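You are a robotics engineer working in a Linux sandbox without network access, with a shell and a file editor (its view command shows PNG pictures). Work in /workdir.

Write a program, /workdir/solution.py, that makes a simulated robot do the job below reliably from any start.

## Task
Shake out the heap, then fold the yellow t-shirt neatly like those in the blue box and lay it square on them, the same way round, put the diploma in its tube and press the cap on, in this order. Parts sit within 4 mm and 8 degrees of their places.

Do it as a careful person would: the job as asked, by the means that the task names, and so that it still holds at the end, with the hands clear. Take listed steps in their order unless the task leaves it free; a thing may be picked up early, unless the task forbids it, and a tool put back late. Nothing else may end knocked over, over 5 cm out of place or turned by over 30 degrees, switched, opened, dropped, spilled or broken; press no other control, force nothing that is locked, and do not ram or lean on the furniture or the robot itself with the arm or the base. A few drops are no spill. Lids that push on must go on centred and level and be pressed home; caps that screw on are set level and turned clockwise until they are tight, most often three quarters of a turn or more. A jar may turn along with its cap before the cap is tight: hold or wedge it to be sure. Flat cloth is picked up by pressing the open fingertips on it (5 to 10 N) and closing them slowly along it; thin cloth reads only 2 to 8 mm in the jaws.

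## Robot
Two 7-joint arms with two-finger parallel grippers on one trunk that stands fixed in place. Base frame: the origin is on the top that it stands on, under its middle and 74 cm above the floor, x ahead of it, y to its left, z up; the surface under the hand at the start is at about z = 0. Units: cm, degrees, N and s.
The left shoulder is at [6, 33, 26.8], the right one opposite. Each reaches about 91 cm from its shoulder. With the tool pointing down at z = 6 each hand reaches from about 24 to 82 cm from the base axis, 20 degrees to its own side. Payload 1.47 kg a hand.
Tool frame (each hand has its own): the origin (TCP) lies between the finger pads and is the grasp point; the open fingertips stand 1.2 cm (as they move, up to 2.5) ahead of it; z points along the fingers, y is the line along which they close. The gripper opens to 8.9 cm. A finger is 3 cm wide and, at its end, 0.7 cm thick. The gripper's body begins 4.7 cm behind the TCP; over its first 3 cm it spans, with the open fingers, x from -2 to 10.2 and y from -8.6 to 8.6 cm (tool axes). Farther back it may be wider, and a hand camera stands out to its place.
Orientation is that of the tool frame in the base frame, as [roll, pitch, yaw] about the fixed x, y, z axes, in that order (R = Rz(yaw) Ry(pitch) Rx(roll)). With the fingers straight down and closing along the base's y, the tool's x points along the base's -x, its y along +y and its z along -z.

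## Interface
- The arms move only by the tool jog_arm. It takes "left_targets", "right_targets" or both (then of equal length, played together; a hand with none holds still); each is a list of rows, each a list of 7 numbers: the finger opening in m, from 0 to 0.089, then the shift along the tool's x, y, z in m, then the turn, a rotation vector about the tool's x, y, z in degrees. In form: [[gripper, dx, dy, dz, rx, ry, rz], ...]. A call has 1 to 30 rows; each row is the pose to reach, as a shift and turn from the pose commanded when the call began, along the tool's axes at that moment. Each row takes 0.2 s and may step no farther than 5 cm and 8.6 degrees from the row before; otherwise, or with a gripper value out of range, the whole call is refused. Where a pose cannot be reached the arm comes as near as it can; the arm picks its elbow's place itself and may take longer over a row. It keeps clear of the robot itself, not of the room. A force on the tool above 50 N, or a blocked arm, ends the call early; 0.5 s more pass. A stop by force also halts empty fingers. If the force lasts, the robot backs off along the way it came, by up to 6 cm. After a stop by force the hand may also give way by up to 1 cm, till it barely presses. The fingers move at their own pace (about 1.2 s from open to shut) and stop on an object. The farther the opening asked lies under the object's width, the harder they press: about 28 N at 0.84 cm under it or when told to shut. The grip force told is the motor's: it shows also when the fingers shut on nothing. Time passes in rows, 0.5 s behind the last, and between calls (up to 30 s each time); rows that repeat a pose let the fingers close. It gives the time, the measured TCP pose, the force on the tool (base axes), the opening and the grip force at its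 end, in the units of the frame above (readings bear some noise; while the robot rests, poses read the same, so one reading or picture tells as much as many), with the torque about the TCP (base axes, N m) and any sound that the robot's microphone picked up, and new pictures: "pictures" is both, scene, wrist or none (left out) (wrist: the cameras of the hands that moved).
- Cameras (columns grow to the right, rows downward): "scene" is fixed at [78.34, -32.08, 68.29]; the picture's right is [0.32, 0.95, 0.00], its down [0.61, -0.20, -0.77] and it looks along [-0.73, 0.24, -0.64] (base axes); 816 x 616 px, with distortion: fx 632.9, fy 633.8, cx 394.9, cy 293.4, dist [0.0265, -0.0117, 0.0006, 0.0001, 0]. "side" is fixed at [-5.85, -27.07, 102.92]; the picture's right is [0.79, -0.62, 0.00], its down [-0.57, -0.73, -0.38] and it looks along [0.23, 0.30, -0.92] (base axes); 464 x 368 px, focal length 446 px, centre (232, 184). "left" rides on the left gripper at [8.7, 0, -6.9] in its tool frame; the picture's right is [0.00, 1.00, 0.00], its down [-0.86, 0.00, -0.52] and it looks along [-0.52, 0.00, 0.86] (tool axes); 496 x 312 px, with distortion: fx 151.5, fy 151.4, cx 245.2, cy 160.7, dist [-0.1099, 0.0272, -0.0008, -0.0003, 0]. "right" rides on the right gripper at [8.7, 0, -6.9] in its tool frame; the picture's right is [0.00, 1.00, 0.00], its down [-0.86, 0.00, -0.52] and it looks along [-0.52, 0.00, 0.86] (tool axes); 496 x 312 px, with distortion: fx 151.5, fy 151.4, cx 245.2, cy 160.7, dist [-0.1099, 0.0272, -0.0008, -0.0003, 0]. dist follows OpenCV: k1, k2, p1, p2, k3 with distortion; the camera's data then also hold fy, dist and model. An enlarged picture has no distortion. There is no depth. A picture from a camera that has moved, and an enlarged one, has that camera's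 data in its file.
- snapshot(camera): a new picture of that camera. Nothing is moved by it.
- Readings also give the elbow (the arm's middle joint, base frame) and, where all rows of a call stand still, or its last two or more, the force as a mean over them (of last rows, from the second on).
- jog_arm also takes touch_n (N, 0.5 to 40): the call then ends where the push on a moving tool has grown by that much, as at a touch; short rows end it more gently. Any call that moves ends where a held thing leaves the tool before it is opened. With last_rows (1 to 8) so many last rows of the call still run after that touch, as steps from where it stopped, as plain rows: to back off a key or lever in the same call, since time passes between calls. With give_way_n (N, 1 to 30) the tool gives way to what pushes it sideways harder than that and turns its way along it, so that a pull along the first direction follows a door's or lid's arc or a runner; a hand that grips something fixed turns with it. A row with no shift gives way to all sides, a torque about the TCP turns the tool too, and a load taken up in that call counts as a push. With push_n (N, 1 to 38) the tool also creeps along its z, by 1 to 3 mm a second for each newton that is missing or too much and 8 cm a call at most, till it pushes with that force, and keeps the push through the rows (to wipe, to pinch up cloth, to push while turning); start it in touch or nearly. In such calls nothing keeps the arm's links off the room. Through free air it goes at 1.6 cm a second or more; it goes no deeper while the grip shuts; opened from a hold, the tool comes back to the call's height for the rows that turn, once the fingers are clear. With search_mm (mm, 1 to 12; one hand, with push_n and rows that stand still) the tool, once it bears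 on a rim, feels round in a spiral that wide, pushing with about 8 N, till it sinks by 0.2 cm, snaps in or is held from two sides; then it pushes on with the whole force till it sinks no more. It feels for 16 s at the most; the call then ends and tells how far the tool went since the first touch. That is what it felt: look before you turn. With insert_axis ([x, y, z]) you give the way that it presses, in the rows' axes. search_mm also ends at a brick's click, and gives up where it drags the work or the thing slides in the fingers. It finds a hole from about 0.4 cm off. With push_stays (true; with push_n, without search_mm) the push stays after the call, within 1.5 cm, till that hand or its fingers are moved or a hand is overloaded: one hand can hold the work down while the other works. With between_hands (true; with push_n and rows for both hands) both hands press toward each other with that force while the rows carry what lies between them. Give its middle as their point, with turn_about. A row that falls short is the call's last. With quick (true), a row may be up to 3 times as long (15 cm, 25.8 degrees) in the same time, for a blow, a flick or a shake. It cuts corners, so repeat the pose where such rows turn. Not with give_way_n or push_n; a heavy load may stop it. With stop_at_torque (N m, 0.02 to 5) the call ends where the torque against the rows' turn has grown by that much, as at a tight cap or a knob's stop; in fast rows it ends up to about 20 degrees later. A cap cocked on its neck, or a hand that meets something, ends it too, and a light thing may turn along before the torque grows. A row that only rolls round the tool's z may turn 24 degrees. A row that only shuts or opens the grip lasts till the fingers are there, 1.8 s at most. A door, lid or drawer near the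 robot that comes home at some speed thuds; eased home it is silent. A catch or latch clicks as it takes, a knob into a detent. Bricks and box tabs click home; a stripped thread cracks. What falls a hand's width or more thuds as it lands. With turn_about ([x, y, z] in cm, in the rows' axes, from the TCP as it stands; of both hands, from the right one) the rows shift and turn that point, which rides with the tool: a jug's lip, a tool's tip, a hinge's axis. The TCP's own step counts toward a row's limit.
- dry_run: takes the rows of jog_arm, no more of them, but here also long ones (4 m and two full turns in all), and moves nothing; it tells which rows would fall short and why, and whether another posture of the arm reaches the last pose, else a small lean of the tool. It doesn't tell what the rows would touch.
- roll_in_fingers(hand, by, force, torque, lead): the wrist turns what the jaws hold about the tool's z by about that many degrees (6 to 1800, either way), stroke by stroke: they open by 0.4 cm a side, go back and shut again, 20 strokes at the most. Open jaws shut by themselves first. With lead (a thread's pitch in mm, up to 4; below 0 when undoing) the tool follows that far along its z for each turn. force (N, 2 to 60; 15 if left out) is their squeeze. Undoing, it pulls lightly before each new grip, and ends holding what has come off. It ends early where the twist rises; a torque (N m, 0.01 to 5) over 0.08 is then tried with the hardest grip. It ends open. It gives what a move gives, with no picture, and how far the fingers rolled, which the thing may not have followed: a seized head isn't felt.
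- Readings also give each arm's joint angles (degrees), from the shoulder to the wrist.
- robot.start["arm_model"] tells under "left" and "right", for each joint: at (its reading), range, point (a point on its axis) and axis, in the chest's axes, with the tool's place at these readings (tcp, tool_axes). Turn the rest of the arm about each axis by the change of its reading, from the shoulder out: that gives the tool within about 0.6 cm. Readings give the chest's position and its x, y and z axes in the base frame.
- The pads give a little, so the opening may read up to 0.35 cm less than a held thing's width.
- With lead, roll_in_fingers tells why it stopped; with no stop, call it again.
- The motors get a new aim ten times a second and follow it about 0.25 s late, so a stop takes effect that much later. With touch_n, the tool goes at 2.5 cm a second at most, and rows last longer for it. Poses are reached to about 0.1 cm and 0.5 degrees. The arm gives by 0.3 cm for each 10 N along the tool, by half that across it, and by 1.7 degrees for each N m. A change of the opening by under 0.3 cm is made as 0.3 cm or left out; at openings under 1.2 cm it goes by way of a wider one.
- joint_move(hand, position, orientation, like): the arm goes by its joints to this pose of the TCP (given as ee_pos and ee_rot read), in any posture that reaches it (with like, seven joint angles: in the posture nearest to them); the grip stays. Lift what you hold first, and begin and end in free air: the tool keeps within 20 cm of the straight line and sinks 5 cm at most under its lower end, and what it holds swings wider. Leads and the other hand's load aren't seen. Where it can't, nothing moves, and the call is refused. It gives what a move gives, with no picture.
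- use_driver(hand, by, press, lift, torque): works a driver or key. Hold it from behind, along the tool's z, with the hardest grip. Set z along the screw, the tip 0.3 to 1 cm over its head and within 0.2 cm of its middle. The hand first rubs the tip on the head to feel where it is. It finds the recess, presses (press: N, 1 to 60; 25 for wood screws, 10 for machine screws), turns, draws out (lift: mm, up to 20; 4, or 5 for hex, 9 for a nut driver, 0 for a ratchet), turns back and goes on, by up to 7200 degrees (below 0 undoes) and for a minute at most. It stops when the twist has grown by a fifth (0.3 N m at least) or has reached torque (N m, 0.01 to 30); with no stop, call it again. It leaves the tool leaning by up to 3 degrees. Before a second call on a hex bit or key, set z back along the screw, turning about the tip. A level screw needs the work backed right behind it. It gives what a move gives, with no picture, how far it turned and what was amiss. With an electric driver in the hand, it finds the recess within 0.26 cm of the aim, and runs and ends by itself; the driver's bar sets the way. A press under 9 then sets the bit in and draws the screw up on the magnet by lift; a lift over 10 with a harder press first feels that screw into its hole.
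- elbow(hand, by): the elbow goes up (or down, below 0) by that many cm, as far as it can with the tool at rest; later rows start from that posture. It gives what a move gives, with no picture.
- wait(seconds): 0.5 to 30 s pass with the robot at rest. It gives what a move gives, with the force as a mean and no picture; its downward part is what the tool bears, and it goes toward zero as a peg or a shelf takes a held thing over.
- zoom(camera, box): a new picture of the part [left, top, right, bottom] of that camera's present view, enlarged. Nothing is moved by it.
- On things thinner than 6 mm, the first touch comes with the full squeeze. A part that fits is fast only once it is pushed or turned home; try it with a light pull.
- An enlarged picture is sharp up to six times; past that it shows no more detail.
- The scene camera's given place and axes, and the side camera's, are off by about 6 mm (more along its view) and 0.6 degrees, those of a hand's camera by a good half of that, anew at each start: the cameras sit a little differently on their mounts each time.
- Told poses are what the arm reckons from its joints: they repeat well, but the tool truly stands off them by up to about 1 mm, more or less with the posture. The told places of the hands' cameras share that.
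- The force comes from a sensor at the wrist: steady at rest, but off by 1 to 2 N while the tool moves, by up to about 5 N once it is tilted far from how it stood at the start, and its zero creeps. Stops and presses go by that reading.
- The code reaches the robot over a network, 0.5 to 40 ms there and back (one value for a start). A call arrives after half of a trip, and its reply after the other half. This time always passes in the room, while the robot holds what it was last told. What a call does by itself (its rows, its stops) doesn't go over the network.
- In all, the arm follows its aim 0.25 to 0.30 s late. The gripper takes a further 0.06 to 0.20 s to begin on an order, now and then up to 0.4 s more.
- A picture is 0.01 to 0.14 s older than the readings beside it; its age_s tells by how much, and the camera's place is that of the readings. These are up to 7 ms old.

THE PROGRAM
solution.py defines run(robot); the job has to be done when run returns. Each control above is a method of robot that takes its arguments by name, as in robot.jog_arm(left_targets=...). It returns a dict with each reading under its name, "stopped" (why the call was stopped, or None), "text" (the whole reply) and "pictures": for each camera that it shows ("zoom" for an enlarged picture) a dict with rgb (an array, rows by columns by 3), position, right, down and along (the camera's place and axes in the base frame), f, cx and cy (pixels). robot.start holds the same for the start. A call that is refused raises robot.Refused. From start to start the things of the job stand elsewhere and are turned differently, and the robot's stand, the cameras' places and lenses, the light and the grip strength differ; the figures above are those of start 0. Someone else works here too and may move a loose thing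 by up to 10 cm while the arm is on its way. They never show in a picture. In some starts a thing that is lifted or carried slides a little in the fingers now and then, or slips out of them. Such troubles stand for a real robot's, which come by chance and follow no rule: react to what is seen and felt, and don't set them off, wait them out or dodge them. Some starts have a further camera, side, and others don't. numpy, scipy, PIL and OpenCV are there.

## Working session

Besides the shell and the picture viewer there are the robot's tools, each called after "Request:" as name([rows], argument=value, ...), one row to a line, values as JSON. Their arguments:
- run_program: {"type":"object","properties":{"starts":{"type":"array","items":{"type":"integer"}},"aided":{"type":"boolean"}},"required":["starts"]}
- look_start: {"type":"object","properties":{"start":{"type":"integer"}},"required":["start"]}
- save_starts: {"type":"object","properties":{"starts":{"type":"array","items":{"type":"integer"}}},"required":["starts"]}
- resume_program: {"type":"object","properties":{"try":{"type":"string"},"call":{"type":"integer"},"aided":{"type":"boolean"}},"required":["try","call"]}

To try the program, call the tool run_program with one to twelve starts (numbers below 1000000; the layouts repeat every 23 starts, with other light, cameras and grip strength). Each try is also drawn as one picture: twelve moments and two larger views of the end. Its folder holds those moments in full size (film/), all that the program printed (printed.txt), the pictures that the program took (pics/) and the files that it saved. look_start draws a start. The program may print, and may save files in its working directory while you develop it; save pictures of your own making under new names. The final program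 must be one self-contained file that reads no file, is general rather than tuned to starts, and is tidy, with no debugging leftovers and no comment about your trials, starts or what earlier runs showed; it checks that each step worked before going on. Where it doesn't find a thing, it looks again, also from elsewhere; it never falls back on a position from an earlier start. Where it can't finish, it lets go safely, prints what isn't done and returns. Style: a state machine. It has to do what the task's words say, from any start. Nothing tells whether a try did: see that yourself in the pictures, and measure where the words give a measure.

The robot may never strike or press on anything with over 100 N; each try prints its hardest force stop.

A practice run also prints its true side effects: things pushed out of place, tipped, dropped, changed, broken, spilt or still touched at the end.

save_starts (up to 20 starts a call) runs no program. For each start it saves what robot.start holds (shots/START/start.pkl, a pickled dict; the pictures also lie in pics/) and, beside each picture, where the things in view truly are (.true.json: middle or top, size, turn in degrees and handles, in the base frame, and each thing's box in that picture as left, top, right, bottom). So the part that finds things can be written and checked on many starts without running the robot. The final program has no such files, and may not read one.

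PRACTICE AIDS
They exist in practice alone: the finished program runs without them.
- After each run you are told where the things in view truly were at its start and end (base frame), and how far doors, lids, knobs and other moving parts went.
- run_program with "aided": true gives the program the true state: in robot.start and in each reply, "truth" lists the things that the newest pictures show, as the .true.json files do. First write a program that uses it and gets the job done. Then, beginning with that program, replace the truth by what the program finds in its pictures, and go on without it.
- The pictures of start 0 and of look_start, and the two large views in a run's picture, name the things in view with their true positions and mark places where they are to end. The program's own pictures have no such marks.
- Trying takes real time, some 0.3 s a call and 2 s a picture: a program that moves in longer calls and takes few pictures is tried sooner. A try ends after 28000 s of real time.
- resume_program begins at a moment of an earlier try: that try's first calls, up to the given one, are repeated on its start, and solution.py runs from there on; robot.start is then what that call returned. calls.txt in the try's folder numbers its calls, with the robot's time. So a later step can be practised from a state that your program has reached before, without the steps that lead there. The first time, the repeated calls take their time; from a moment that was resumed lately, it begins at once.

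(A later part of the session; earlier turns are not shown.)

```bash
cd /workdir && cat src/d_job.py; cat src/dev.py src/dev2.py; head -c 600 src/ids.py; cat mk.sh ft.sh
```

```text
# ---------------------------------------------------------------- the job

# Places that belong to the robot: the camera's lookout between the arms and the left hand's rest.
LOOKOUT = np.array([24.0, -4.0, 51.0])
REST = np.array([44.0, 22.0, 28.0])
PILE_TOP = 4.6
FEET = [((0, 0), 5.0), ((6, 33), 9.5), ((6, -33), 9.5)]


def closing_along(direction):
    return direction + 90, direction - 90


class Job:
    def __init__(self, robot):
        self.robot = robot
        self.hands = Hands(robot)
        self.white = None
        self.found = {}
        self.clutter = np.zeros((0, 4))
        self.site = self.pile = self.size = self.shirt = self.chart = self.mask = None

    # ------------------------------------------------------------ looking

    def enlarge(self, middle, reach):
        picture = self.robot.snapshot(camera="right")["pictures"]["right"]
        self.peek()  # DEV
        size = np.array(picture["rgb"].shape[1::-1])
        pixels = project(picture, np.array([middle + reach * heading(a) for a in range(0, 360, 20)]))
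        half = size * min(1.0, (np.ptp(pixels, axis=0) / size).max()) / 2
        centre = np.clip((pixels.min(0) + pixels.max(0)) / 2, half, size - half)
        return self.robot.zoom(camera="right", box=np.r_[centre - half, centre + half].astype(int).tolist())["pictures"]["zoom"]

    def look(self, camera, reach, sides, tilt=22, z=0.0):
        """An enlarged picture of what lies under the right hand's camera at a place."""
        def routes(side):
            R = lean(side + 180, tilt) @ upright(side)
            leg = {"right": Goal(camera - R @ CAMERA_IN_TOOL + FINGERTIP * R[:, 2], OPEN, (side,),
                                 tilt=-tilt * heading(side), give=0)}
            if norm(self.hands.tip("left") - REST) > 4:
                leg["left"] = Goal(REST, sides=(-90, -30, 30))
            return self.hands.routes_to(leg)

        self.hands.move(*self.hands.plan(route for side in sides for route in routes(side)))
        return self.enlarge(at(camera, z), reach)

    def see_shirt(self, camera=LOOKOUT, reach=27, z=0.6):
        """Looks for the shirt from a place, then from others."""
        for place, span in [(camera, reach), (LOOKOUT, 34), (LOOKOUT + [10, -14, 0], 34), (LOOKOUT + [6, 14, 0], 34)]:
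            self.chart = Chart(self.look(place, span, (90, 60), 15), self.white, at(place, z), span + 8)
            loose = [mask for mask in self.chart.cloth() if self.chart.grid[mask][:, 0].mean() > -5]
            if loose:
                self.mask = loose[0]
                return
        raise Trouble("the shirt is not in sight")

    def mind_things(self, *ignored):
        """Tells the planner what stands on the table."""
        stacks = [(*top[:2], z, thing.width / 2 + (0.9 if z < 4 else 0.4))
                  for thing, top in self.found.items() if thing not in ignored
                  for z in np.arange(thing.top - 1.3, 0, -2.5)]
        self.hands.things = np.r_[self.clutter, np.reshape(stacks, (-1, 4))]

    def find_round_things(self, near, things):
        for shift in [(-7, 0), (-9, 9), (-5, -9), (3, 0)]:
            picture = self.look(at(near[:2] + shift, 44), 22, (20, 60, -20))
            for thing in things:
                top = find_round(Chart(picture, self.white, at(near, thing.top), 22, 8), thing)
                if top is not None:
                    self.found[thing] = top
                    things = [t for t in things if t is not thing]
            self.mind_things()
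            if not things:
                return
        raise Trouble(f"the {things[0].name} is not in sight")

    def find_pile(self, near):
        """Measures the folded shirt on top in the blue box; its star lies nearer the fold than the collar."""
        for shift in [(0, 0), (0, -8), (-6, 6), (-8, -6)]:
            camera = at(near[:2] + shift, 42)
            chart = Chart(self.look(camera, 23, (150, 180, 120), z=PILE_TOP), self.white, at(camera, PILE_TOP), 28, 6)
            for mask in chart.cloth():
                around = chart.morph(mask, cv2.MORPH_DILATE, 3) & ~mask
                if chart.blue[around].mean() > 0.4 and chart.seen[around].all() and (chart.red & mask).any():
                    pile, *size = fit_box(chart, mask)
                    pile.angle = wrap(pile.angle + 180 * (pile.local(chart.grid[chart.red & mask].mean(0))[1] > 0))
                    return pile, np.array(size)
        raise Trouble("the pile of shirts is not in sight")

    def choose_site(self, low_things):
        """Where the shirt can lie flat, collar to the left, farthest from everything else."""
        spots = np.array([(*p, r) for p, r in FEET] + [(*p[:2], r) for p, r in low_things]
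                         + [(*top[:2], thing.width / 2 + 1.2) for thing, top in self.found.items()])
        best = []
        for angle in range(60, 121, 3):
            frame = Frame(np.zeros(3), angle)
            origins = np.array([(x, y, 0.0) for x in np.arange(16, 34, 0.7) for y in range(-10, 11)]) - 20 * frame.up
            across, up = frame.local(spots * [1, 1, 0] - origins[:, None])
            body = np.maximum(np.abs(across) - ARMPIT[0], np.maximum(-up, up - COLLAR[1] + 0.2 * np.abs(across)))
            room = np.minimum(body, np.hypot(np.abs(across) - 15, up - 29.5) - 6) - spots[:, 2]
            score = -np.log(np.exp(-room / 0.8).sum(1))
            best.append((score.max(), angle, origins[score.argmax()]))
        _, angle, origin = max(best, key=lambda b: b[0])
        return Frame(origin, angle)

    # ------------------------------------------------------------ handling cloth

    def pinch(self, choices, legs_after, opening=4.0, push=6.0):
        """Pinches the cloth at the first choice ({hand: (spot, camera sides, lean)}) that the arms can go on from."""
        def routes(grips):
            down = {h: Goal(p + 0.4 * UP, play=15, tilt=tilt, level=0.5) for h, (p, sides, tilt) in grips.items()}
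            above = {h: Goal(at(p, 13), opening, sides, play=15, tilt=tilt) for h, (p, sides, tilt) in grips.items()}
            return ([*route, down, *legs_after(spots(grips))] for route in self.hands.routes_to(above, 4))

        def spots(grips):
            return {h: grip[0] for h, grip in grips.items()}

        way = self.hands.plan(route for grips in choices for route in routes(grips))
        count = len(way) - len(legs_after(spots(choices[0])))
        self.hands.move(*way[:count])
        down, way = way[count - 1], way[count:]
        self.hands.grip(down, 0, before=3, push_n=push)
        if min(self.hands.width(h) for h in down) < 0.1:
            raise Trouble("the fingers missed the cloth")
        return way

    def hold_up(self, grips, height, longest, later=()):
        """Lifts the shirt by two spots ((spot, way in) each) and draws it taut; gives the span."""
        site = self.site
        grips = sorted(grips, key=lambda grip: -grip[0] @ site.up)

        def lift(spots):
            line = spots["left"] - spots["right"]
            spin, half = wrap(site.angle - azimuth(line)), np.clip(norm(line) / 2 - 1, 10, 15)
            return [{h: Goal(at(p + 0.25 * (site(6, 18) - sum(spots.values()) / 2), 16), 0, spin=spin / 3, play=40)
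                     for h, p in spots.items()},
                    {h: Goal(site(6, 17 + s * half, height), spin=2 * spin / 3, play=40) for h, s in zip(HANDS, (1, -1))},
                    *later]

        choices = [{h: (p, closing_along(way + off), (0, 0)) for h, (p, way) in zip(hands, grips)}
                   for off in (0, 90) for hands in (HANDS, HANDS[::-1])]
        self.hands.move(*self.pinch(choices, lift)[:2])
        self.hands.go({h: Goal(site(6, 17 + s * longest / 2, height), play=20, tilt=self.hands.pose(h)[4:6], give=12)
                       for h, s in zip(HANDS, (1, -1))}, pace=1, touch_n=2.0)
        return norm(self.hands.tip("left") - self.hands.tip("right"))

    def shake(self, strokes):
        slack = {h: self.hands.pose(h) - np.r_[s * self.site.up, 0, 0, 0, 0] for h, s in zip(HANDS, (1, -1))}
        self.hands.play({h: [pose + np.r_[lift * UP, 0, 0, 0, 0] for lift in (7, 7, 0, 0) * strokes]
                         for h, pose in slack.items()}, quick=True)

    def drag_down(self, path):
        """Lays the hanging shirt toward the robot along (across, height, span) and lets go."""
        self.hands.go(*({h: Goal(self.site(across, 18 + s * span / 2, z), play=40) for h, s in zip(HANDS, (1, -1))}
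                        for across, z, span in path), pace=3)
        self.hands.grip(HANDS, 4.0)

    def fold_over(self, grips, ends, height, opening):
        """Pinches an edge at the grips ({hand: spot}) and turns it over to the ends."""
        way = heading(azimuth(sum(ends[h] - grips[h] for h in grips)))

        def arc(spots):
            legs = [{h: Goal(at(p + share * (ends[h] - p), height + rise * norm(ends[h] - p)), 0, play=20, tilt=tilt * way, give=25)
                     for h, p in spots.items()}
                    for share, rise, tilt in ((0.2, 0.27, 0), (0.55, 0.37, 15), (0.88, 0.2, 28), (1, 0, 35))]
            return legs + [{h: Goal(goal.tip + 1.5 * way + 3.5 * UP, 2.5, play=20, tilt=25 * way, give=25)
                            for h, goal in legs[-1].items()}]

        choices = [{h: (p, sum((closing_along(azimuth(way) + off) for off in offs), ()), (0, 0)) for h, p in grips.items()}
                   for offs in ((0,), (0, 90))]
        *over, away = self.pinch(choices, arc, opening)
        self.hands.move(*over, pace=2)
        self.spy()  # DEV
        self.hands.grip(grips, 2.5)
        self.hands.move(away, pace=1.5)

    def corner(self, toward, depth):
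        """The spot just inside the silhouette's farthest corner in a direction."""
        edge = self.chart.outline(self.mask)
        return edge_grip(self.chart, self.mask, edge[(edge @ toward).argmax()], depth)

    def face_up(self):
        return self.chart.area((self.chart.red | self.chart.blue) & self.mask) > 1.0

    # ------------------------------------------------------------ states

    def survey(self):
        self.hands.repose("left", np.r_[REST, -30, 0, 0, OPEN])
        self.hands.repose("right", np.array([30, -20, 32, 30, 0, 0, OPEN]))
        picture = self.look(LOOKOUT, 32, (90,), 15)
        self.white = table_colour(picture)
        chart = Chart(picture, self.white, at(LOOKOUT, 0.6), 42, 4)
        boards = chart.blobs(chart.morph(chart.brown & chart.near(LOOKOUT, 33), cv2.MORPH_OPEN, 1.6), 40)
        green = chart.morph(chart.green, cv2.MORPH_OPEN, 0.8)
        towel = chart.grid[::6, ::6][chart.morph(green, cv2.MORPH_CLOSE, 12)[::6, ::6]]
        self.clutter = np.array([(*p[:2], -1, 4.0) for p in towel[::4]]).reshape(-1, 4)
        self.find_round_things(chart.grid[boards[0]].mean(0) if boards else LOOKOUT + [15, 0, 0], [TUBE, DIPLOMA, CAP])
        self.site = self.choose_site([(p, 0.5) for p in towel] + [(p, -4) for b in boards[:1] for p in chart.outline(b)[::8]])
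        self.pile, self.size = self.find_pile(at(GATE, 0) - [28, 0, 0])
        print("   site", self.site, self.pile, self.size, self.found.values())  # DEV
        return self.shake_out

    def shake_out(self):
        self.see_shirt()
        grips = [edge_grip(self.chart, self.mask, end, 2.2) for end in far_ends(self.chart, self.mask)[0]]
        self.show("heap", [g[0] for g in grips])  # DEV
        span = self.hold_up(grips, 38, 48)
        self.shake(2)
        self.drag_down([(8, 29, span - 2), (7, 24, span - 2), (1, 20, span - 3), (-7, 9, span - 8)])
        return self.hang_by_hem

    def hang_by_hem(self):
        self.see_shirt()
        grips = [self.corner(self.site.across + 0.7 * s * self.site.up, 1.7) for s in (1, -1)]
        self.show("hem", [g[0] for g in grips], HEM_END)  # DEV
        span = self.hold_up(grips, 44, 36)
        self.shake(1)
        self.drag_down([(12, 41, span - 1), (12, 35, span - 1), (6, 32, span - 1), (-7, 19, span - 2), (-7, 8, span - 2)])
        return self.spread

    def spread(self):
        self.see_shirt()
        site = self.site
        top, _ = fit_shirt(self.chart, self.mask, TOP_END, site.angle - 90 + np.arange(-42, 43, 6))
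        grips = [edge_grip(self.chart, self.mask, top(s * V("shoulder"), 37.2), 1.3) for s in (1, -1)]
        self.show("top", [g[0] for g in grips], TOP_END)  # DEV
        spin = -90 if self.face_up() else 90

        def legs(half):
            path = [(15, 42, 1, 0), (9, 42, 2, 0), (-2, 39, 3, 10), (-2, 33, 3, 15), (4, 29, 3, 20),
                    (18, 16, 3, 25), (32, 3, 3, 30), (35.5, 1.2, 3, 30), (37, 5, 3, 25)]
            return [{h: Goal(site(0, up, z) + s * half * heading(site.angle + spin * third / 3), 3.0 * (i == 8),
                             spin=spin / 3 * (i < 3), play=30, tilt=tilt * site.up) for h, s in zip(HANDS, (1, -1))}
                    for i, (up, z, third, tilt) in enumerate(path)]

        span = self.hold_up(grips, 42, 32, legs(V("shoulder")))
        self.spy()  # DEV
        *lay, away = self.hands.plan([legs(span / 2 - 0.5)])
        self.hands.move(*lay[:3], pace=3)
        self.hands.move(*lay[3:], pace=2.5)
        self.hands.grip(HANDS, 3.0)
        self.hands.move(away, pace=1.5)
        return self.fold_sides

    def fold_sides(self):
        self.see_shirt()
        self.shirt, _ = fit_shirt(self.chart, self.mask, WHOLE)
        shirt, line = self.shirt, self.size[0] / 2 + 0.5
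        for side in (1, -1):
            across, up = shirt.local(self.chart.outline(self.mask))
            hem = shirt.local(self.corner(side * shirt.across - shirt.up, 0)[0])[1] + 2.0
            grips, ends = {}, {}
            for hand, level, spare in (("right", hem, V("hem_spare")), ("left", V("sleeve"), 3.5)):
                edge = (side * across)[np.abs(up - level) < 1].max() - 0.8
                grips[hand], ends[hand] = shirt(side * edge, level), shirt(side * (2 * line - edge + spare), level)
            self.show("side", [*grips.values(), *ends.values()], WHOLE)  # DEV
            self.fold_over(grips, ends, 1.0, V("side_open"))
            self.see_shirt()
        return self.fold_up

    def fold_up(self):
        strip, width, length = fit_box(self.chart, self.mask, self.shirt.angle)
        start, line = 1.3 - length / 2, length / 2 - self.size[1] - 0.7
        places = {"right": 0.0} if V("hands") == 1 else {"right": -5.5, "left": 5.5}
        grips = {h: strip(across, start, 0.5) for h, across in places.items()}
        ends = {h: strip(across, 2 * line - start - 2.5) for h, across in places.items()}
        self.show(f"strip {width:.1f}x{length:.1f}", [*grips.values(), *ends.values()])  # DEV
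        self.fold_over(grips, ends, 2.5, 5.0)
        return self.stack

    def stack(self):
        self.see_shirt(self.shirt(0, 28, 42), 19, 2.0)
        packet, width, length = fit_box(self.chart, self.mask, self.shirt.angle)
        out = V("out")
        half = (width if out % 180 else length) / 2
        here, there = Frame(packet.origin, packet.angle + out), Frame(self.pile.origin, self.pile.angle - out)
        grip, hang, lead, tilt = here(0, half - V("bite")), 2 * half - 2.5, V("lead"), V("tilt")
        self.show(f"packet {width:.1f}x{length:.1f}", [grip])  # DEV
        spin = wrap(there.angle - here.angle + 60) + 120
        end = half - 2.5

        def carry(_):
            return [{"right": goal} for goal in (
                Goal(here(0, half - 4, 0.5 * hang), 0, tilt=15 * here.up, give=20),
                Goal(here(0, half - 10, hang + 4), play=20),
                Goal(at(LOOKOUT, GATE[2]), spin=0.3 * spin, play=20),
                Goal(GATE, spin=0.3 * spin, play=20),
                Goal(there(0, 0, PILE_TOP + hang + 6), spin=0.4 * spin, play=20),
                Goal(there(0, end - hang - lead, PILE_TOP + hang + 2), play=10),
                Goal(there(0, end - hang - lead + 3, PILE_TOP + hang - 3), tilt=0.3 * tilt * there.up, give=20),
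                Goal(there(0, end - 0.5 * (hang + lead), PILE_TOP + 0.45 * hang + 0.5), tilt=0.7 * tilt * there.up, give=25),
                Goal(there(0, end, PILE_TOP + 1), tilt=tilt * there.up, give=30),
                Goal(there(0, end + 1, PILE_TOP + 7), 4, tilt=0.5 * tilt * there.up, give=30))]

        *way, away = self.pinch([{"right": (grip, closing_along(here.angle), (0, 0))}], carry, 2 * V("bite") + 2, 7)
        self.spy()  # DEV
        self.hands.move(*way[:2], pace=2.5)
        self.spy()  # DEV
        self.hands.move(*way[2:6], pace=3)
        self.spy()  # DEV
        self.hands.move(*way[6:], pace=1.5)
        self.spy()  # DEV
        self.hands.grip(["right"], 4.0)
        self.hands.move(away, pace=1.2)
        top, size = self.find_pile(self.pile.origin)
        print("   RESULT", np.round([*self.pile.local(top.origin), wrap(top.angle - self.pile.angle), *size], 1))  # DEV
        self.spy()  # DEV
        return None


def run(robot):
    job = Job(robot)
    state = job.survey
    while state:
        state = state()

import time,traceback
_T0=time.time()
_MODEL={'arm_model': {'left': {'at': [34.95, 1.85, 11.2, 85.61, -0.34, 92.53, -133.79], 'range': [[-175.0, 175.0], [-116.0, 118.0], [-175.0, 175.0], [-3.0, 181.0], [-175.0, 175.0], [-95.0, 178.0], [-175.0, 175.0]], 'point': [[6.0, 33.0, 0.0], [6.0, 33.0, 0.0], [6.78, 32.46, 29.29], [10.41, 28.67, 29.12], [33.92, 4.3, 38.4], [33.92, 4.3, 38.4], [39.19, -1.19, 28.71]], 'axis': [[0.0, 0.0, -1.0], [0.5728, 0.8197, 0.0], [-0.0265, 0.0185, -0.9995], [0.721, 0.6929, -0.0063], [-0.6924, 0.7201, -0.045], [0.7208, 0.6931, -0.0003], [-0.0003, 0.0008, 1.0]], 'slides': [False, False, False, False, False, False, False], 'tcp': [39.2, -1.2, 13.73], 'tool_axes': [[-1.0, -0.0015, -0.0003], [-0.0015, 1.0, -0.0008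], [0.0003, -0.0008, -1.0]]}, 'right': {'at': [67.57, -58.76, -34.83, 127.6, -30.16, 103.83, -140.16], 'range': [[-175.0, 175.0], [-116.0, 118.0], [-175.0, 175.0], [-3.0, 181.0], [-175.0, 175.0], [-95.0, 178.0], [-175.0, 175.0]], 'point': [[6.0, -33.0, 0.0], [6.0, -33.0, 0.0], [-3.56, -56.16, 15.2], [0.07, -55.23, 18.88], [26.88, -37.97, 33.6], [26.88, -37.97, 33.6], [32.72, -33.1, 23.9]], 'axis': [[0.0, 0.0, 1.0], [-0.9244, 0.3815, 0.0], [-0.3262, -0.7903, 0.5186], [-0.6458, 0.587, 0.4883], [0.746, 0.6214, 0.2396], [-0.6401, 0.7683, 0.0007], [0.0001, 0.0009, -1.0]], 'slides': [False, False, False, False, False, False, False], 'tcp': [32.72, -33.09, 8.92], 'tool_axes': [[-1.0, 0.0006, -0.0001], [0.0006, 1.0, 0.0009], [0.0001, 0.0009, -1.0]]}}, 'chest position': [-0.01, 0.08, 26.81], 'chest axes': [[1.0, 0.0001, 0.0], [-0.0001, 1.0, 0.0], [0.0, 0.0, 1.0]]}
def _note(s,hands):
    l=s.last
    def one(h):
        p=s.pose(h)
        return f"{h[0]}:{np.round(p[:3],1).tolist()} {np.round(p[3:6]).astype(int).tolist()} F{l[h+'_force']} w{l[h+'_width']:.2f}".replace(', ',',')+(f' MISS{norm(hands[h][:3]-p[:3]):.1f}' if isinstance(hands,dict) and not l['stopped'] and norm(hands[h][:3]-p[:3])>.7 else '')
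    f=[x.name for x in traceback.extract_stack()[:-1] if x.name not in('play','move','go','grip','repose')][-1]
    print(f"[{l['clock']:.1f}|{time.time()-_T0:.0f}] {f}",*[one(h) for h in hands],getattr(s,'info',''),(l['stopped'] or '').replace('the force on the tool changed by as much as was asked','touch').split(';')[0][:120],l.get('extra',''));s.info=''
Hands.note=_note
_init=Hands.__init__
def _init2(s,robot):
    if 'arm_model' not in robot.start:
        print('resumed',list(robot.start));st=dict(_MODEL);st.update(robot.start if 'left_ee_pos' in robot.start else robot.wait(seconds=.5));robot.start=st
    _init(s,robot)
    for h in HANDS:
        if s.last[h+'_grasp_force']>3 or s.opening[h]<1.2: s.opening[h]=0.0
Hands.__init__=_init2
def truth(robot,cam):
    r=robot.snapshot(camera=cam)
    for t in r.get('truth',[]):
        if t['name']=='yellow t-shirt': print('   truth',{k:v for k,v in t.items() if k not in('name','box')})
    return r
VAR={'shoulder':[12,13.5],'hem_spare':[0.5],'sleeve':[29,31.5,34],'side_open':[3.5],'hands':[1,1,1,2,2,2],
 'out':[180,180,180,180,180,180,180,180,90,90,-90,180],'bite':[2,2,3,3],'lead':[3,6],'tilt':[30]}
ORDER=[0,1,2,4,5,6,7,9,12,13,15,16]
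_K=[0]
def V(n): return VAR[n][_K[0]%len(VAR[n])]
_N=[0]
def _show(s,tag,pts=(),W=None):
    c=s.chart;k=1.5;o=np.ascontiguousarray(cv2.resize(np.clip(c.rgb*170,0,255).astype(np.uint8)*c.seen[...,None],None,fx=k,fy=k))
    px=lambda P:np.round(c.index(P)[...,::-1]*k).astype(np.int32)
    if W is not None:
        f,e=fit_shirt(c,s.mask,W);tag+=f' {e:.2f}'
        for m in(1,-1): cv2.polylines(o,[px(f(*(HALF_OUTLINE*[m,1]).T))],False,(0,0,255),1)
    for i,p in enumerate(pts): cv2.circle(o,tuple(px(p).tolist()),3,(255,0,255) if i<2 else (0,255,255),-1)
    o=np.ascontiguousarray(o[::-1,::-1,::-1]);_N[0]+=1;print('   SHOW',tag,round(c.area(s.mask)),'up' if s.face_up() else 'down')
    m=int(7*c.scale*k);o=np.ascontiguousarray(o[m:-m,m:-m])
    cv2.putText(o,tag,(4,o.shape[0]-8),0,.6,(0,0,0),2);cv2.imwrite(f'dbg_{_N[0]:02d}_{tag.split()[0]}.png',o)
Job.show=_show
Job.peek=lambda s:None
def _spy(s):
    s.robot.snapshot(camera='scene');s.robot.snapshot(camera='right')
Job.spy=_spy
_run=run
def run(robot):
    k=which(robot);_K[0]=ORDER.index(k) if k in ORDER else 0
    print('VAR',k,{n:V(n) for n in VAR})
    snap=robot.snapshot
    def snapshot(camera):
        r=snap(camera=camera)
        for t in r.get('truth',[]):
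            if t['name']=='yellow t-shirt' and camera=='right': print('   truth',*[str(t[n]).replace(' ','') for n in('lies_open','top_z','own_corners','neck','corners')])
        return r
    robot.snapshot=snapshot
    try: _run(robot)
    except Exception as e:
        print('EXC',repr(e),[(x.name,x.lineno) for x in traceback.extract_tb(e.__traceback__)][2:]);_print(repr(e)[:150])
IDS={(78.3, -32.1): 0, (79.7, -27.4): 1, (128.7, -49.6): 2, (-55.2, -55.2): 3, (92.0, 44.0): 4, (72.3, 17.7): 5, (80.8, -35.8): 6, (75.9, 27.2): 7, (96.3, 46.3): 8, (91.3, -15.3): 9, (-47.8, -64.4): 10, (-53.0, -30.1): 11, (83.8, -27.0): 12, (87.3, 18.8): 13, (-16.3, -57.4): 14, (81.9, -14.4): 15, (74.3, -39.6): 16, (-46.8, -31.3): 17, (-37.7, -47.1): 18, (78.1, 13.7): 19, (-43.8, -35.8): 20, (-59.7, -29.5): 21, (81.2, 48.4): 22, (103.7, 33.2): 23, (81.3, -32.2): 24, (73.9, -18.0): 25, (104.0, -41.8): 26, (-58.4, -52.6): 27, (85.8, -28.2): 28, (83.2, -28.6): 29, (69.8, 15.9): 30, (127.2, -55.7cat src/a_motion.py src/b_hands.py $(ls src/c_*.py 2>/dev/null) src/ids.py src/dev.py $(for f in "$@"; do echo src/$f.py; done) > solution.py; date
sh mk.sh d_job dev2 >/dev/null
export OMP_NUM_THREADS=1 OPENBLAS_NUM_THREADS=1
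python fake2.py 0 1f 2 4f 5 6f > /tmp/o1.txt & python fake2.py 7 9 12 13f 15 16 > /tmp/o2.txt; wait
cat /tmp/o1.txt /tmp/o2.txt > /tmp/o.txt
python - <<'F'
import re
for part in open('/tmp/o.txt').read().split('--- ')[1:]:
    L=part.split('\n');out=[]
    for l in L:
        m=re.search(r'<(\d+) ([-\d.]+)>',l);w=[x for x in re.findall(r'!!(\w+=[-\d.]+)',l) if float(x.split('=')[1])<1.2]
        if (m and (int(m[1]) or float(m[2])<2)) or w: out.append(f"{l.split('.')[0][1:]}:{l.split()[1]}{m[0] if m else ''}{','.join(w)}")
        if l.startswith('EXC'): out.append(l[:150])
    print(L[0],re.findall(r'\n\[(\S+)\]',part)[-1],'el',part.count('ELBOW'),*out)
F
```

View /workdir/start0/pics/000_scene.png

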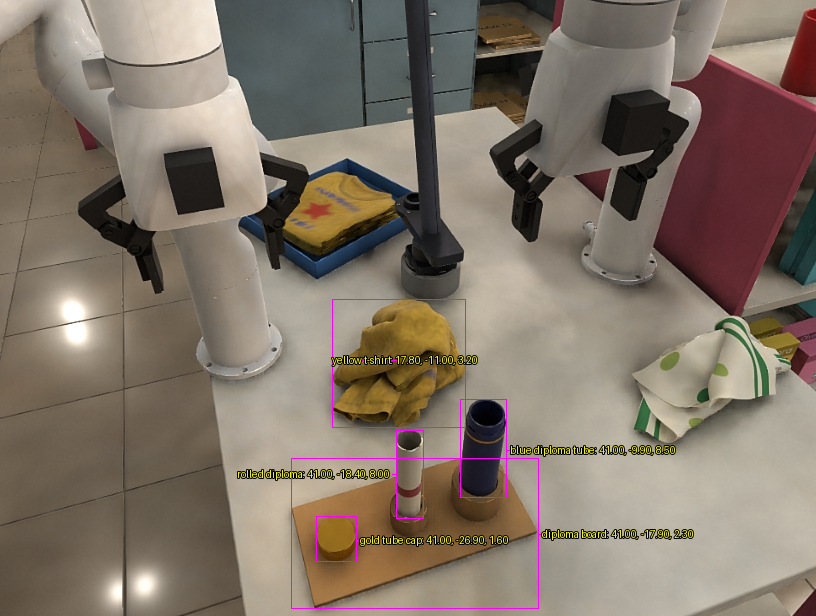

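```bash
cd /workdir && cat show.py o.py last.py fake2.py t.py; cat src/e7.py src/x2.py; ls runs | tail -15; ls runs/012_start5
```

```text
import sys,glob,os
from mont import *
# usage: show.py out cols scale patterns...
out,cols,sc=sys.argv[1],int(sys.argv[2]),float(sys.argv[3])
fs=[]
for p in sys.argv[4:]: fs+=[f for f in sorted(glob.glob('runs/'+p)) if '/000_' not in f and f.endswith('png')]
ims=[cv2.imread(f)[...,::-1] for f in fs]
ims=[cv2.resize(i,None,fx=ims[0].shape[0]/i.shape[0],fy=ims[0].shape[0]/i.shape[0],interpolation=cv2.INTER_AREA) for i in ims]
sc=min(sc,1800/(cols*max(i.shape[1] for i in ims)))
save('v/'+out+'.png',mont(ims,cols,sc,[f.split('/')[1].replace('start','')+' '+os.path.basename(f)[:-4] for f in fs]))
import sys,glob,os
from mont import *
# o.py out cols s x0 x1 y0 y1 z globs
out,cols,s=sys.argv[1],int(sys.argv[2]),float(sys.argv[3]);x0,x1,y0,y1,z=map(float,sys.argv[4:9])
fs=[]
for p in sys.argv[9:]: fs+=[f for f in sorted(glob.glob('runs/'+p)) if '/000_' not in f and f.endswith('png')]
save('v/'+out+'.png',mont([ortho(loadpic(f),x0,x1,y0,y1,s,z) for f in fs],cols,1,[f.split('/')[1].replace('start','')+' '+os.path.basename(f)[:-4] for f in fs]))
# last.py out run cols 'kind:indices' starts...   e.g. scene:-4,-3 zoom:-1
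import sys,glob,os
from mont import *
out,run,cols=sys.argv[1],sys.argv[2],int(sys.argv[3]);spec=[a for a in sys.argv[4:] if ':' in a];ks=[a for a in sys.argv[4:] if ':' not in a]
fs=[]
for k in ks:
    for sp in spec:
        kind,idx=sp.split(':');L=sorted(glob.glob(f'runs/{run}_start{k}/pics/*_{kind}.png'))
        fs+=[L[int(i)] for i in idx.split(',')]
ims=[cv2.imread(f)[...,::-1] for f in fs]
W=1800//cols;ims=[cv2.resize(i,(W,int(W*i.shape[0]/i.shape[1])),interpolation=cv2.INTER_AREA) for i in ims]
save('v/'+out+'.png',mont(ims,cols,1,[f.split('/')[1].split('start')[1]+' '+os.path.basename(f)[:-4] for f in fs]))
# offline stand-in with drawn pictures; usage: fake2.py start [flip]
import sys,pickle,builtins,numpy as np,cv2,os,traceback
src=open('fake.py').read().split('for k in sys.argv')[0];exec(src)
os.makedirs('/tmp/f',exist_ok=True);os.chdir('/tmp/f');sys.path.insert(0,'/workdir')
from mont import loadpic
import glob
F=G['Frame'];H=G['HALF_OUTLINE'];FULL=np.r_[H,H[::-1]*[-1,1]]
J=G['Job']
def survey(s):
    s.hands.repose("left",np.r_[G['REST'],-30,0,0,8.9]);s.hands.repose("right",np.array([30,-20,32,30,0,0,8.9]))
    return real_survey(s)
real_survey=J.survey
class F2(Fake):
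    def __init__(s,k,d):
        Fake.__init__(s,k);s.Z=[loadpic(f) for f in sorted(glob.glob(f'/workdir/runs/010_start{d}/pics/*zoom.png'))];s.n=0
    def snapshot(s,camera): return {'pictures':{camera:None}}
    def reply(s,extra=''):
        d=Fake.reply(s,extra)
        for h in s.a: d[h+'_width']=max(.3,d[h+'_width'])
        return d
    def jog_arm(s,**kw):
        G['THINGS']=job[0].hands.things
        if kw.get('touch_n') and 'left_targets' in kw:
            for h in('left','right'): kw[h+'_targets']=kw[h+'_targets'][:max(1,len(kw[h+'_targets'])-5)]
        return Fake.jog_arm(s,**kw)
job=[0]
def enlarge(s,middle,reach):
    r=s.robot;names=[x.name for x in traceback.extract_stack()]
    if middle[0]<-6: return r.Z[1]
    if 'find_round_things' in names: return r.Z[2]
    if 'survey' in names: return r.Z[0]
    r.n+=1
    if r.n==1: return r.Z[0]
    S=F(s.site.origin+np.r_[rng.normal(0,.7,2),0],s.site.angle+rng.normal(0,2));rect=lambda a,b,c,d:np.array([(a,c),(b,c),(b,d),(a,d)],float)
    if r.n==2: P=S(*rect(-8,7,3,33).T)
    if r.n==3: f=F(S(-28.5,18),S.angle-90);P=f(FULL[:,0],np.maximum(FULL[:,1],19))
    if r.n==4: P=S(*FULL.T)
    if r.n==5: P=S(np.minimum(FULL[:,0],9),FULL[:,1])
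    if r.n==6: P=S(np.clip(FULL[:,0],-9,9),FULL[:,1])
    if r.n>=7: P=S(np.clip(FULL[:,0],-9,9),np.maximum(FULL[:,1],17.6))
    p=dict(position=np.array([22,0,100.]),right=np.array([0,-1.,0]),down=np.array([-1.,0,0]),along=np.array([0,0,-1.]),f=600,cx=300,cy=300,rgb=np.full((600,600,3),s.white,np.uint8))
    cv2.fillPoly(p['rgb'],[G['project'](p,P).astype(np.int32)],(s.white*[1,.82,.35]).tolist())
    if r.n==3 and flip: cv2.circle(p['rgb'],tuple(G['project'](p,f(0,28)).astype(int).tolist()),12,(s.white*[1,.3,.3]).tolist(),-1)
    return p
J.enlarge=enlarge
i0=J.__init__
def init(s,r): i0(s,r);job[0]=s
J.__init__=init
for a in sys.argv[1:]:
    k=int(a.rstrip('f'));flip=a.endswith('f');rng=np.random.default_rng(k)
    builtins.print('---',a);G['run'](F2(k,[0,1,2,3,6,8,10,11,13,14,17,21][k%12]))
import sys,json,glob
sys.argv=sys.argv[:1]+sys.argv[1:]
A=sys.argv[1:];sys.argv=sys.argv[:1]
exec(open('fake.py').read());globals().update({k:v for k,v in G.items() if k not in('print',)})
G['THINGS']=np.zeros((0,4));G['Hands'].note=lambda *a:None
piles=[(-24,-12,116),(-23,-15,80),(-25.5,-18,75),(-28,-21,100),(-28,-12,110),(-22.4,-15,109)]
for px,py,pa in piles:
    r=Fake(0);g=Hands(r);P=Frame(np.array([px,py,0.]),pa)
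    g.things=np.array([(*P(a,b)[:2],-1,4.0) for a in(-9,0,9) for b in(-11,-4,4,11)])
    ls,rs=eval(A[0])
    g.repose('left',np.array([33,-2,28,ls,25,0,0.]));g.repose('right',np.array([19,-2,28,rs,-15,0,0.]))
    def leg(c,ang,lt,la,rt,sp=0):
        return {'left':Goal(c+7*heading(ang),spin=sp,play=40,tilt=lt*heading(la),give=22),'right':Goal(c-7*heading(ang),spin=sp,play=30,tilt=-rt*heading(ang),give=25)}
    y=pa-90
    legs=[leg(np.array([14,-14,29.]),0,45,0,10),leg(np.array([-2,-15,29.]),0,60,0,10),leg(np.array([-14,-18,29.]),y/2,65,0,10,y/2),leg(P(0,-14,28),y,70,10,10,y/2),leg(P(0,-10,22),y,65,5,10),leg(P(0,0,14),y,65,-10,10),leg(P(0,8,7),y,62,-25,10)]
    way,room=g.search(legs,-9)
    print((px,py,pa),round(room,1),way and [np.round(w['left'].pose[3:6]).astype(int).tolist() for w in way[3:]],way and [np.round(w['right'].pose[3:6]).astype(int).tolist() for w in way[3:]])
def view(g,c,z,side,t=15,via=()):
    R=lean(side+180,t)@upright(side);tip=at(c,z)-R@CAMERA_IN_TOOL+FINGERTIP*R[:,2]
    g.go(*via,{'right':Goal(tip,OPEN,sides=(side,),tilt=-t*heading(side),give=0)})
def R(p,z,o=None,side=None): return {'right':Goal(at(p,z),o,sides=() if side is None else (side,),give=0)}
def things(r):
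    for t in r.get('truth',[]):
        if 't-shirt'!=t['name'][7:] and 'towel' not in t['name'] and 'board' not in t['name']: print('   T',{k:v for k,v in t.items() if k!='box'})
def close(g,p,z,sides):
    for s in sides:
        g.go(R(p,z+5,OPEN,s));g.robot.zoom(camera='right',box=[165,110,325,211])
def run(robot):
    g=Hands(robot);g.things=THINGS;k=which(robot)
    g.repose('left',np.array([44,22,28,-30,0,0,3]));g.repose('right',np.array([30,-20,32,30,0,0,8.9]))
    view(g,(21,0),50,90);robot.snapshot(camera='right');robot.zoom(camera='right',box=[108,30,388,206])
    gate=[{'right':Goal(np.array([4,-14,33.]),sides=(100,),play=30)}]
    view(g,(-23,-15),42,150,22,gate);things(robot.snapshot(camera='right'));robot.zoom(camera='right',box=[128,60,368,211])
    view(g,(34,-17),44,20,22,gate);things(robot.snapshot(camera='right'));robot.zoom(camera='right',box=[128,30,368,181])
    T,D,C=(41,-9.9),(41,-18.4),(41,-26.9)
    close(g,T,16.3,(120,-60));close(g,D,15.4,(-60,120))
    g.things=THINGS[10:]
    g.go(R(D,20,4.5,-90),R(D,15.4-1.6-.6*(k%2)))
    g.grip(['right'],[2.3,2.1,1.9][k%3],after=2,pictures='both')
    g.go(R(D,20),pace=1.5);g.go(R(D,34),R(T,34),R(T,30.5),pictures='both');things(g.last);robot.zoom(camera='right',box=[165,50,325,151])
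    g.go(R(T,26),pace=1,touch_n=3);g.go(R(T,16.7),pace=2);g.grip(['right'],4.5);g.go(R(T,22),pictures='both');things(g.last)
    g.things=THINGS[:5]
    g.go(R(C,22,OPEN));close(g,C,5,(-150,30));things(robot.snapshot(camera='right'))
    g.go(R(C,6,6,0),R(C,1.0));g.grip(['right'],[3.4,0][k//6%2],after=2,pictures='both')
    g.things=THINGS[10:]
    off=np.array([.1,.1])*(k%4)
    g.go(R(C,21),R(T+off,21),R(T+off,17.6),pictures='both');things(g.last)
    g.go(R(T+off,14),pace=.3,touch_n=3)
    g.play({'right':[g.pose('right')]*10},push_n=26,search_mm=5,pictures='both') if k%2 else g.play({'right':[g.pose('right')]*10},push_n=26,pictures='both')
    print(g.last['text']);things(g.last)
    g.grip(['right'],6.5);g.go(R(T,21));g.grip(['right'],1.5);things(robot.snapshot(camera='right'))
    g.go(R(T,18));g.go(R(T,15),pace=.3,touch_n=3)
    g.play({'right':[g.pose('right')]*8},push_n=30);print(g.last['text'])
    g.go(R(T,22,OPEN),pictures='both');things(g.last)
THINGS=np.array([(41,y,z,r) for y,r in((-9.9,2.4),(-18.4,1.7)) for z in(2,5,8,11,14.5)]+[(34,y,2,5.5) for y in(24,30,36)],float)
def both(az): return (az+90,az-90)
def pinch(g,grips,legs,over=9,n=6,w=4.0,high=22):
    """grips: hand -> (point, sides, tilt)"""
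    way=g.plan({h:Goal(at(p,high),w,sides=s,tilt=t,play=20) for h,(p,s,t) in grips.items()},
               {h:Goal(at(p,p[2]+.4),tilt=t,level=.5,play=20) for h,(p,s,t) in grips.items()},*legs)
    g.move(*way[:2])
    g.grip(grips,0,before=3,push_n=n,pictures='wrist')
    return way[2:]
def look(g,c=(21,2),z=50):
    R=lean(270,15)@upright(90);tip=at(c,z)-R@CAMERA_IN_TOOL+FINGERTIP*R[:,2]
    g.go({h:Goal(at(g.tip(h),24)+[max(0,14-g.tip(h)[0]),0,0]) for h in HANDS},
         {'left':Goal(np.array([44,24,28.]),sides=(-30,30,-90)),'right':Goal(tip,OPEN,sides=(90,),tilt=(0,-15),give=0)})
    truth(g.robot,'right');g.robot.zoom(camera='right',box=[108,30,388,206]);g.robot.snapshot(camera='left')
010_start6
010_start8
011_start0
012_start0
012_start1
012_start12
012_start13
012_start15
012_start16
012_start2
012_start4
012_start5
012_start6
012_start7
012_start9
calls.txt
dbg_01_heap.png
dbg_02_hem.png
dbg_03_top.png
dbg_04_side.png
dbg_05_side.png
dbg_06_strip.png
dbg_07_packet.png
film
film.png
log.txt
pics
printed.txt
solution.py
```

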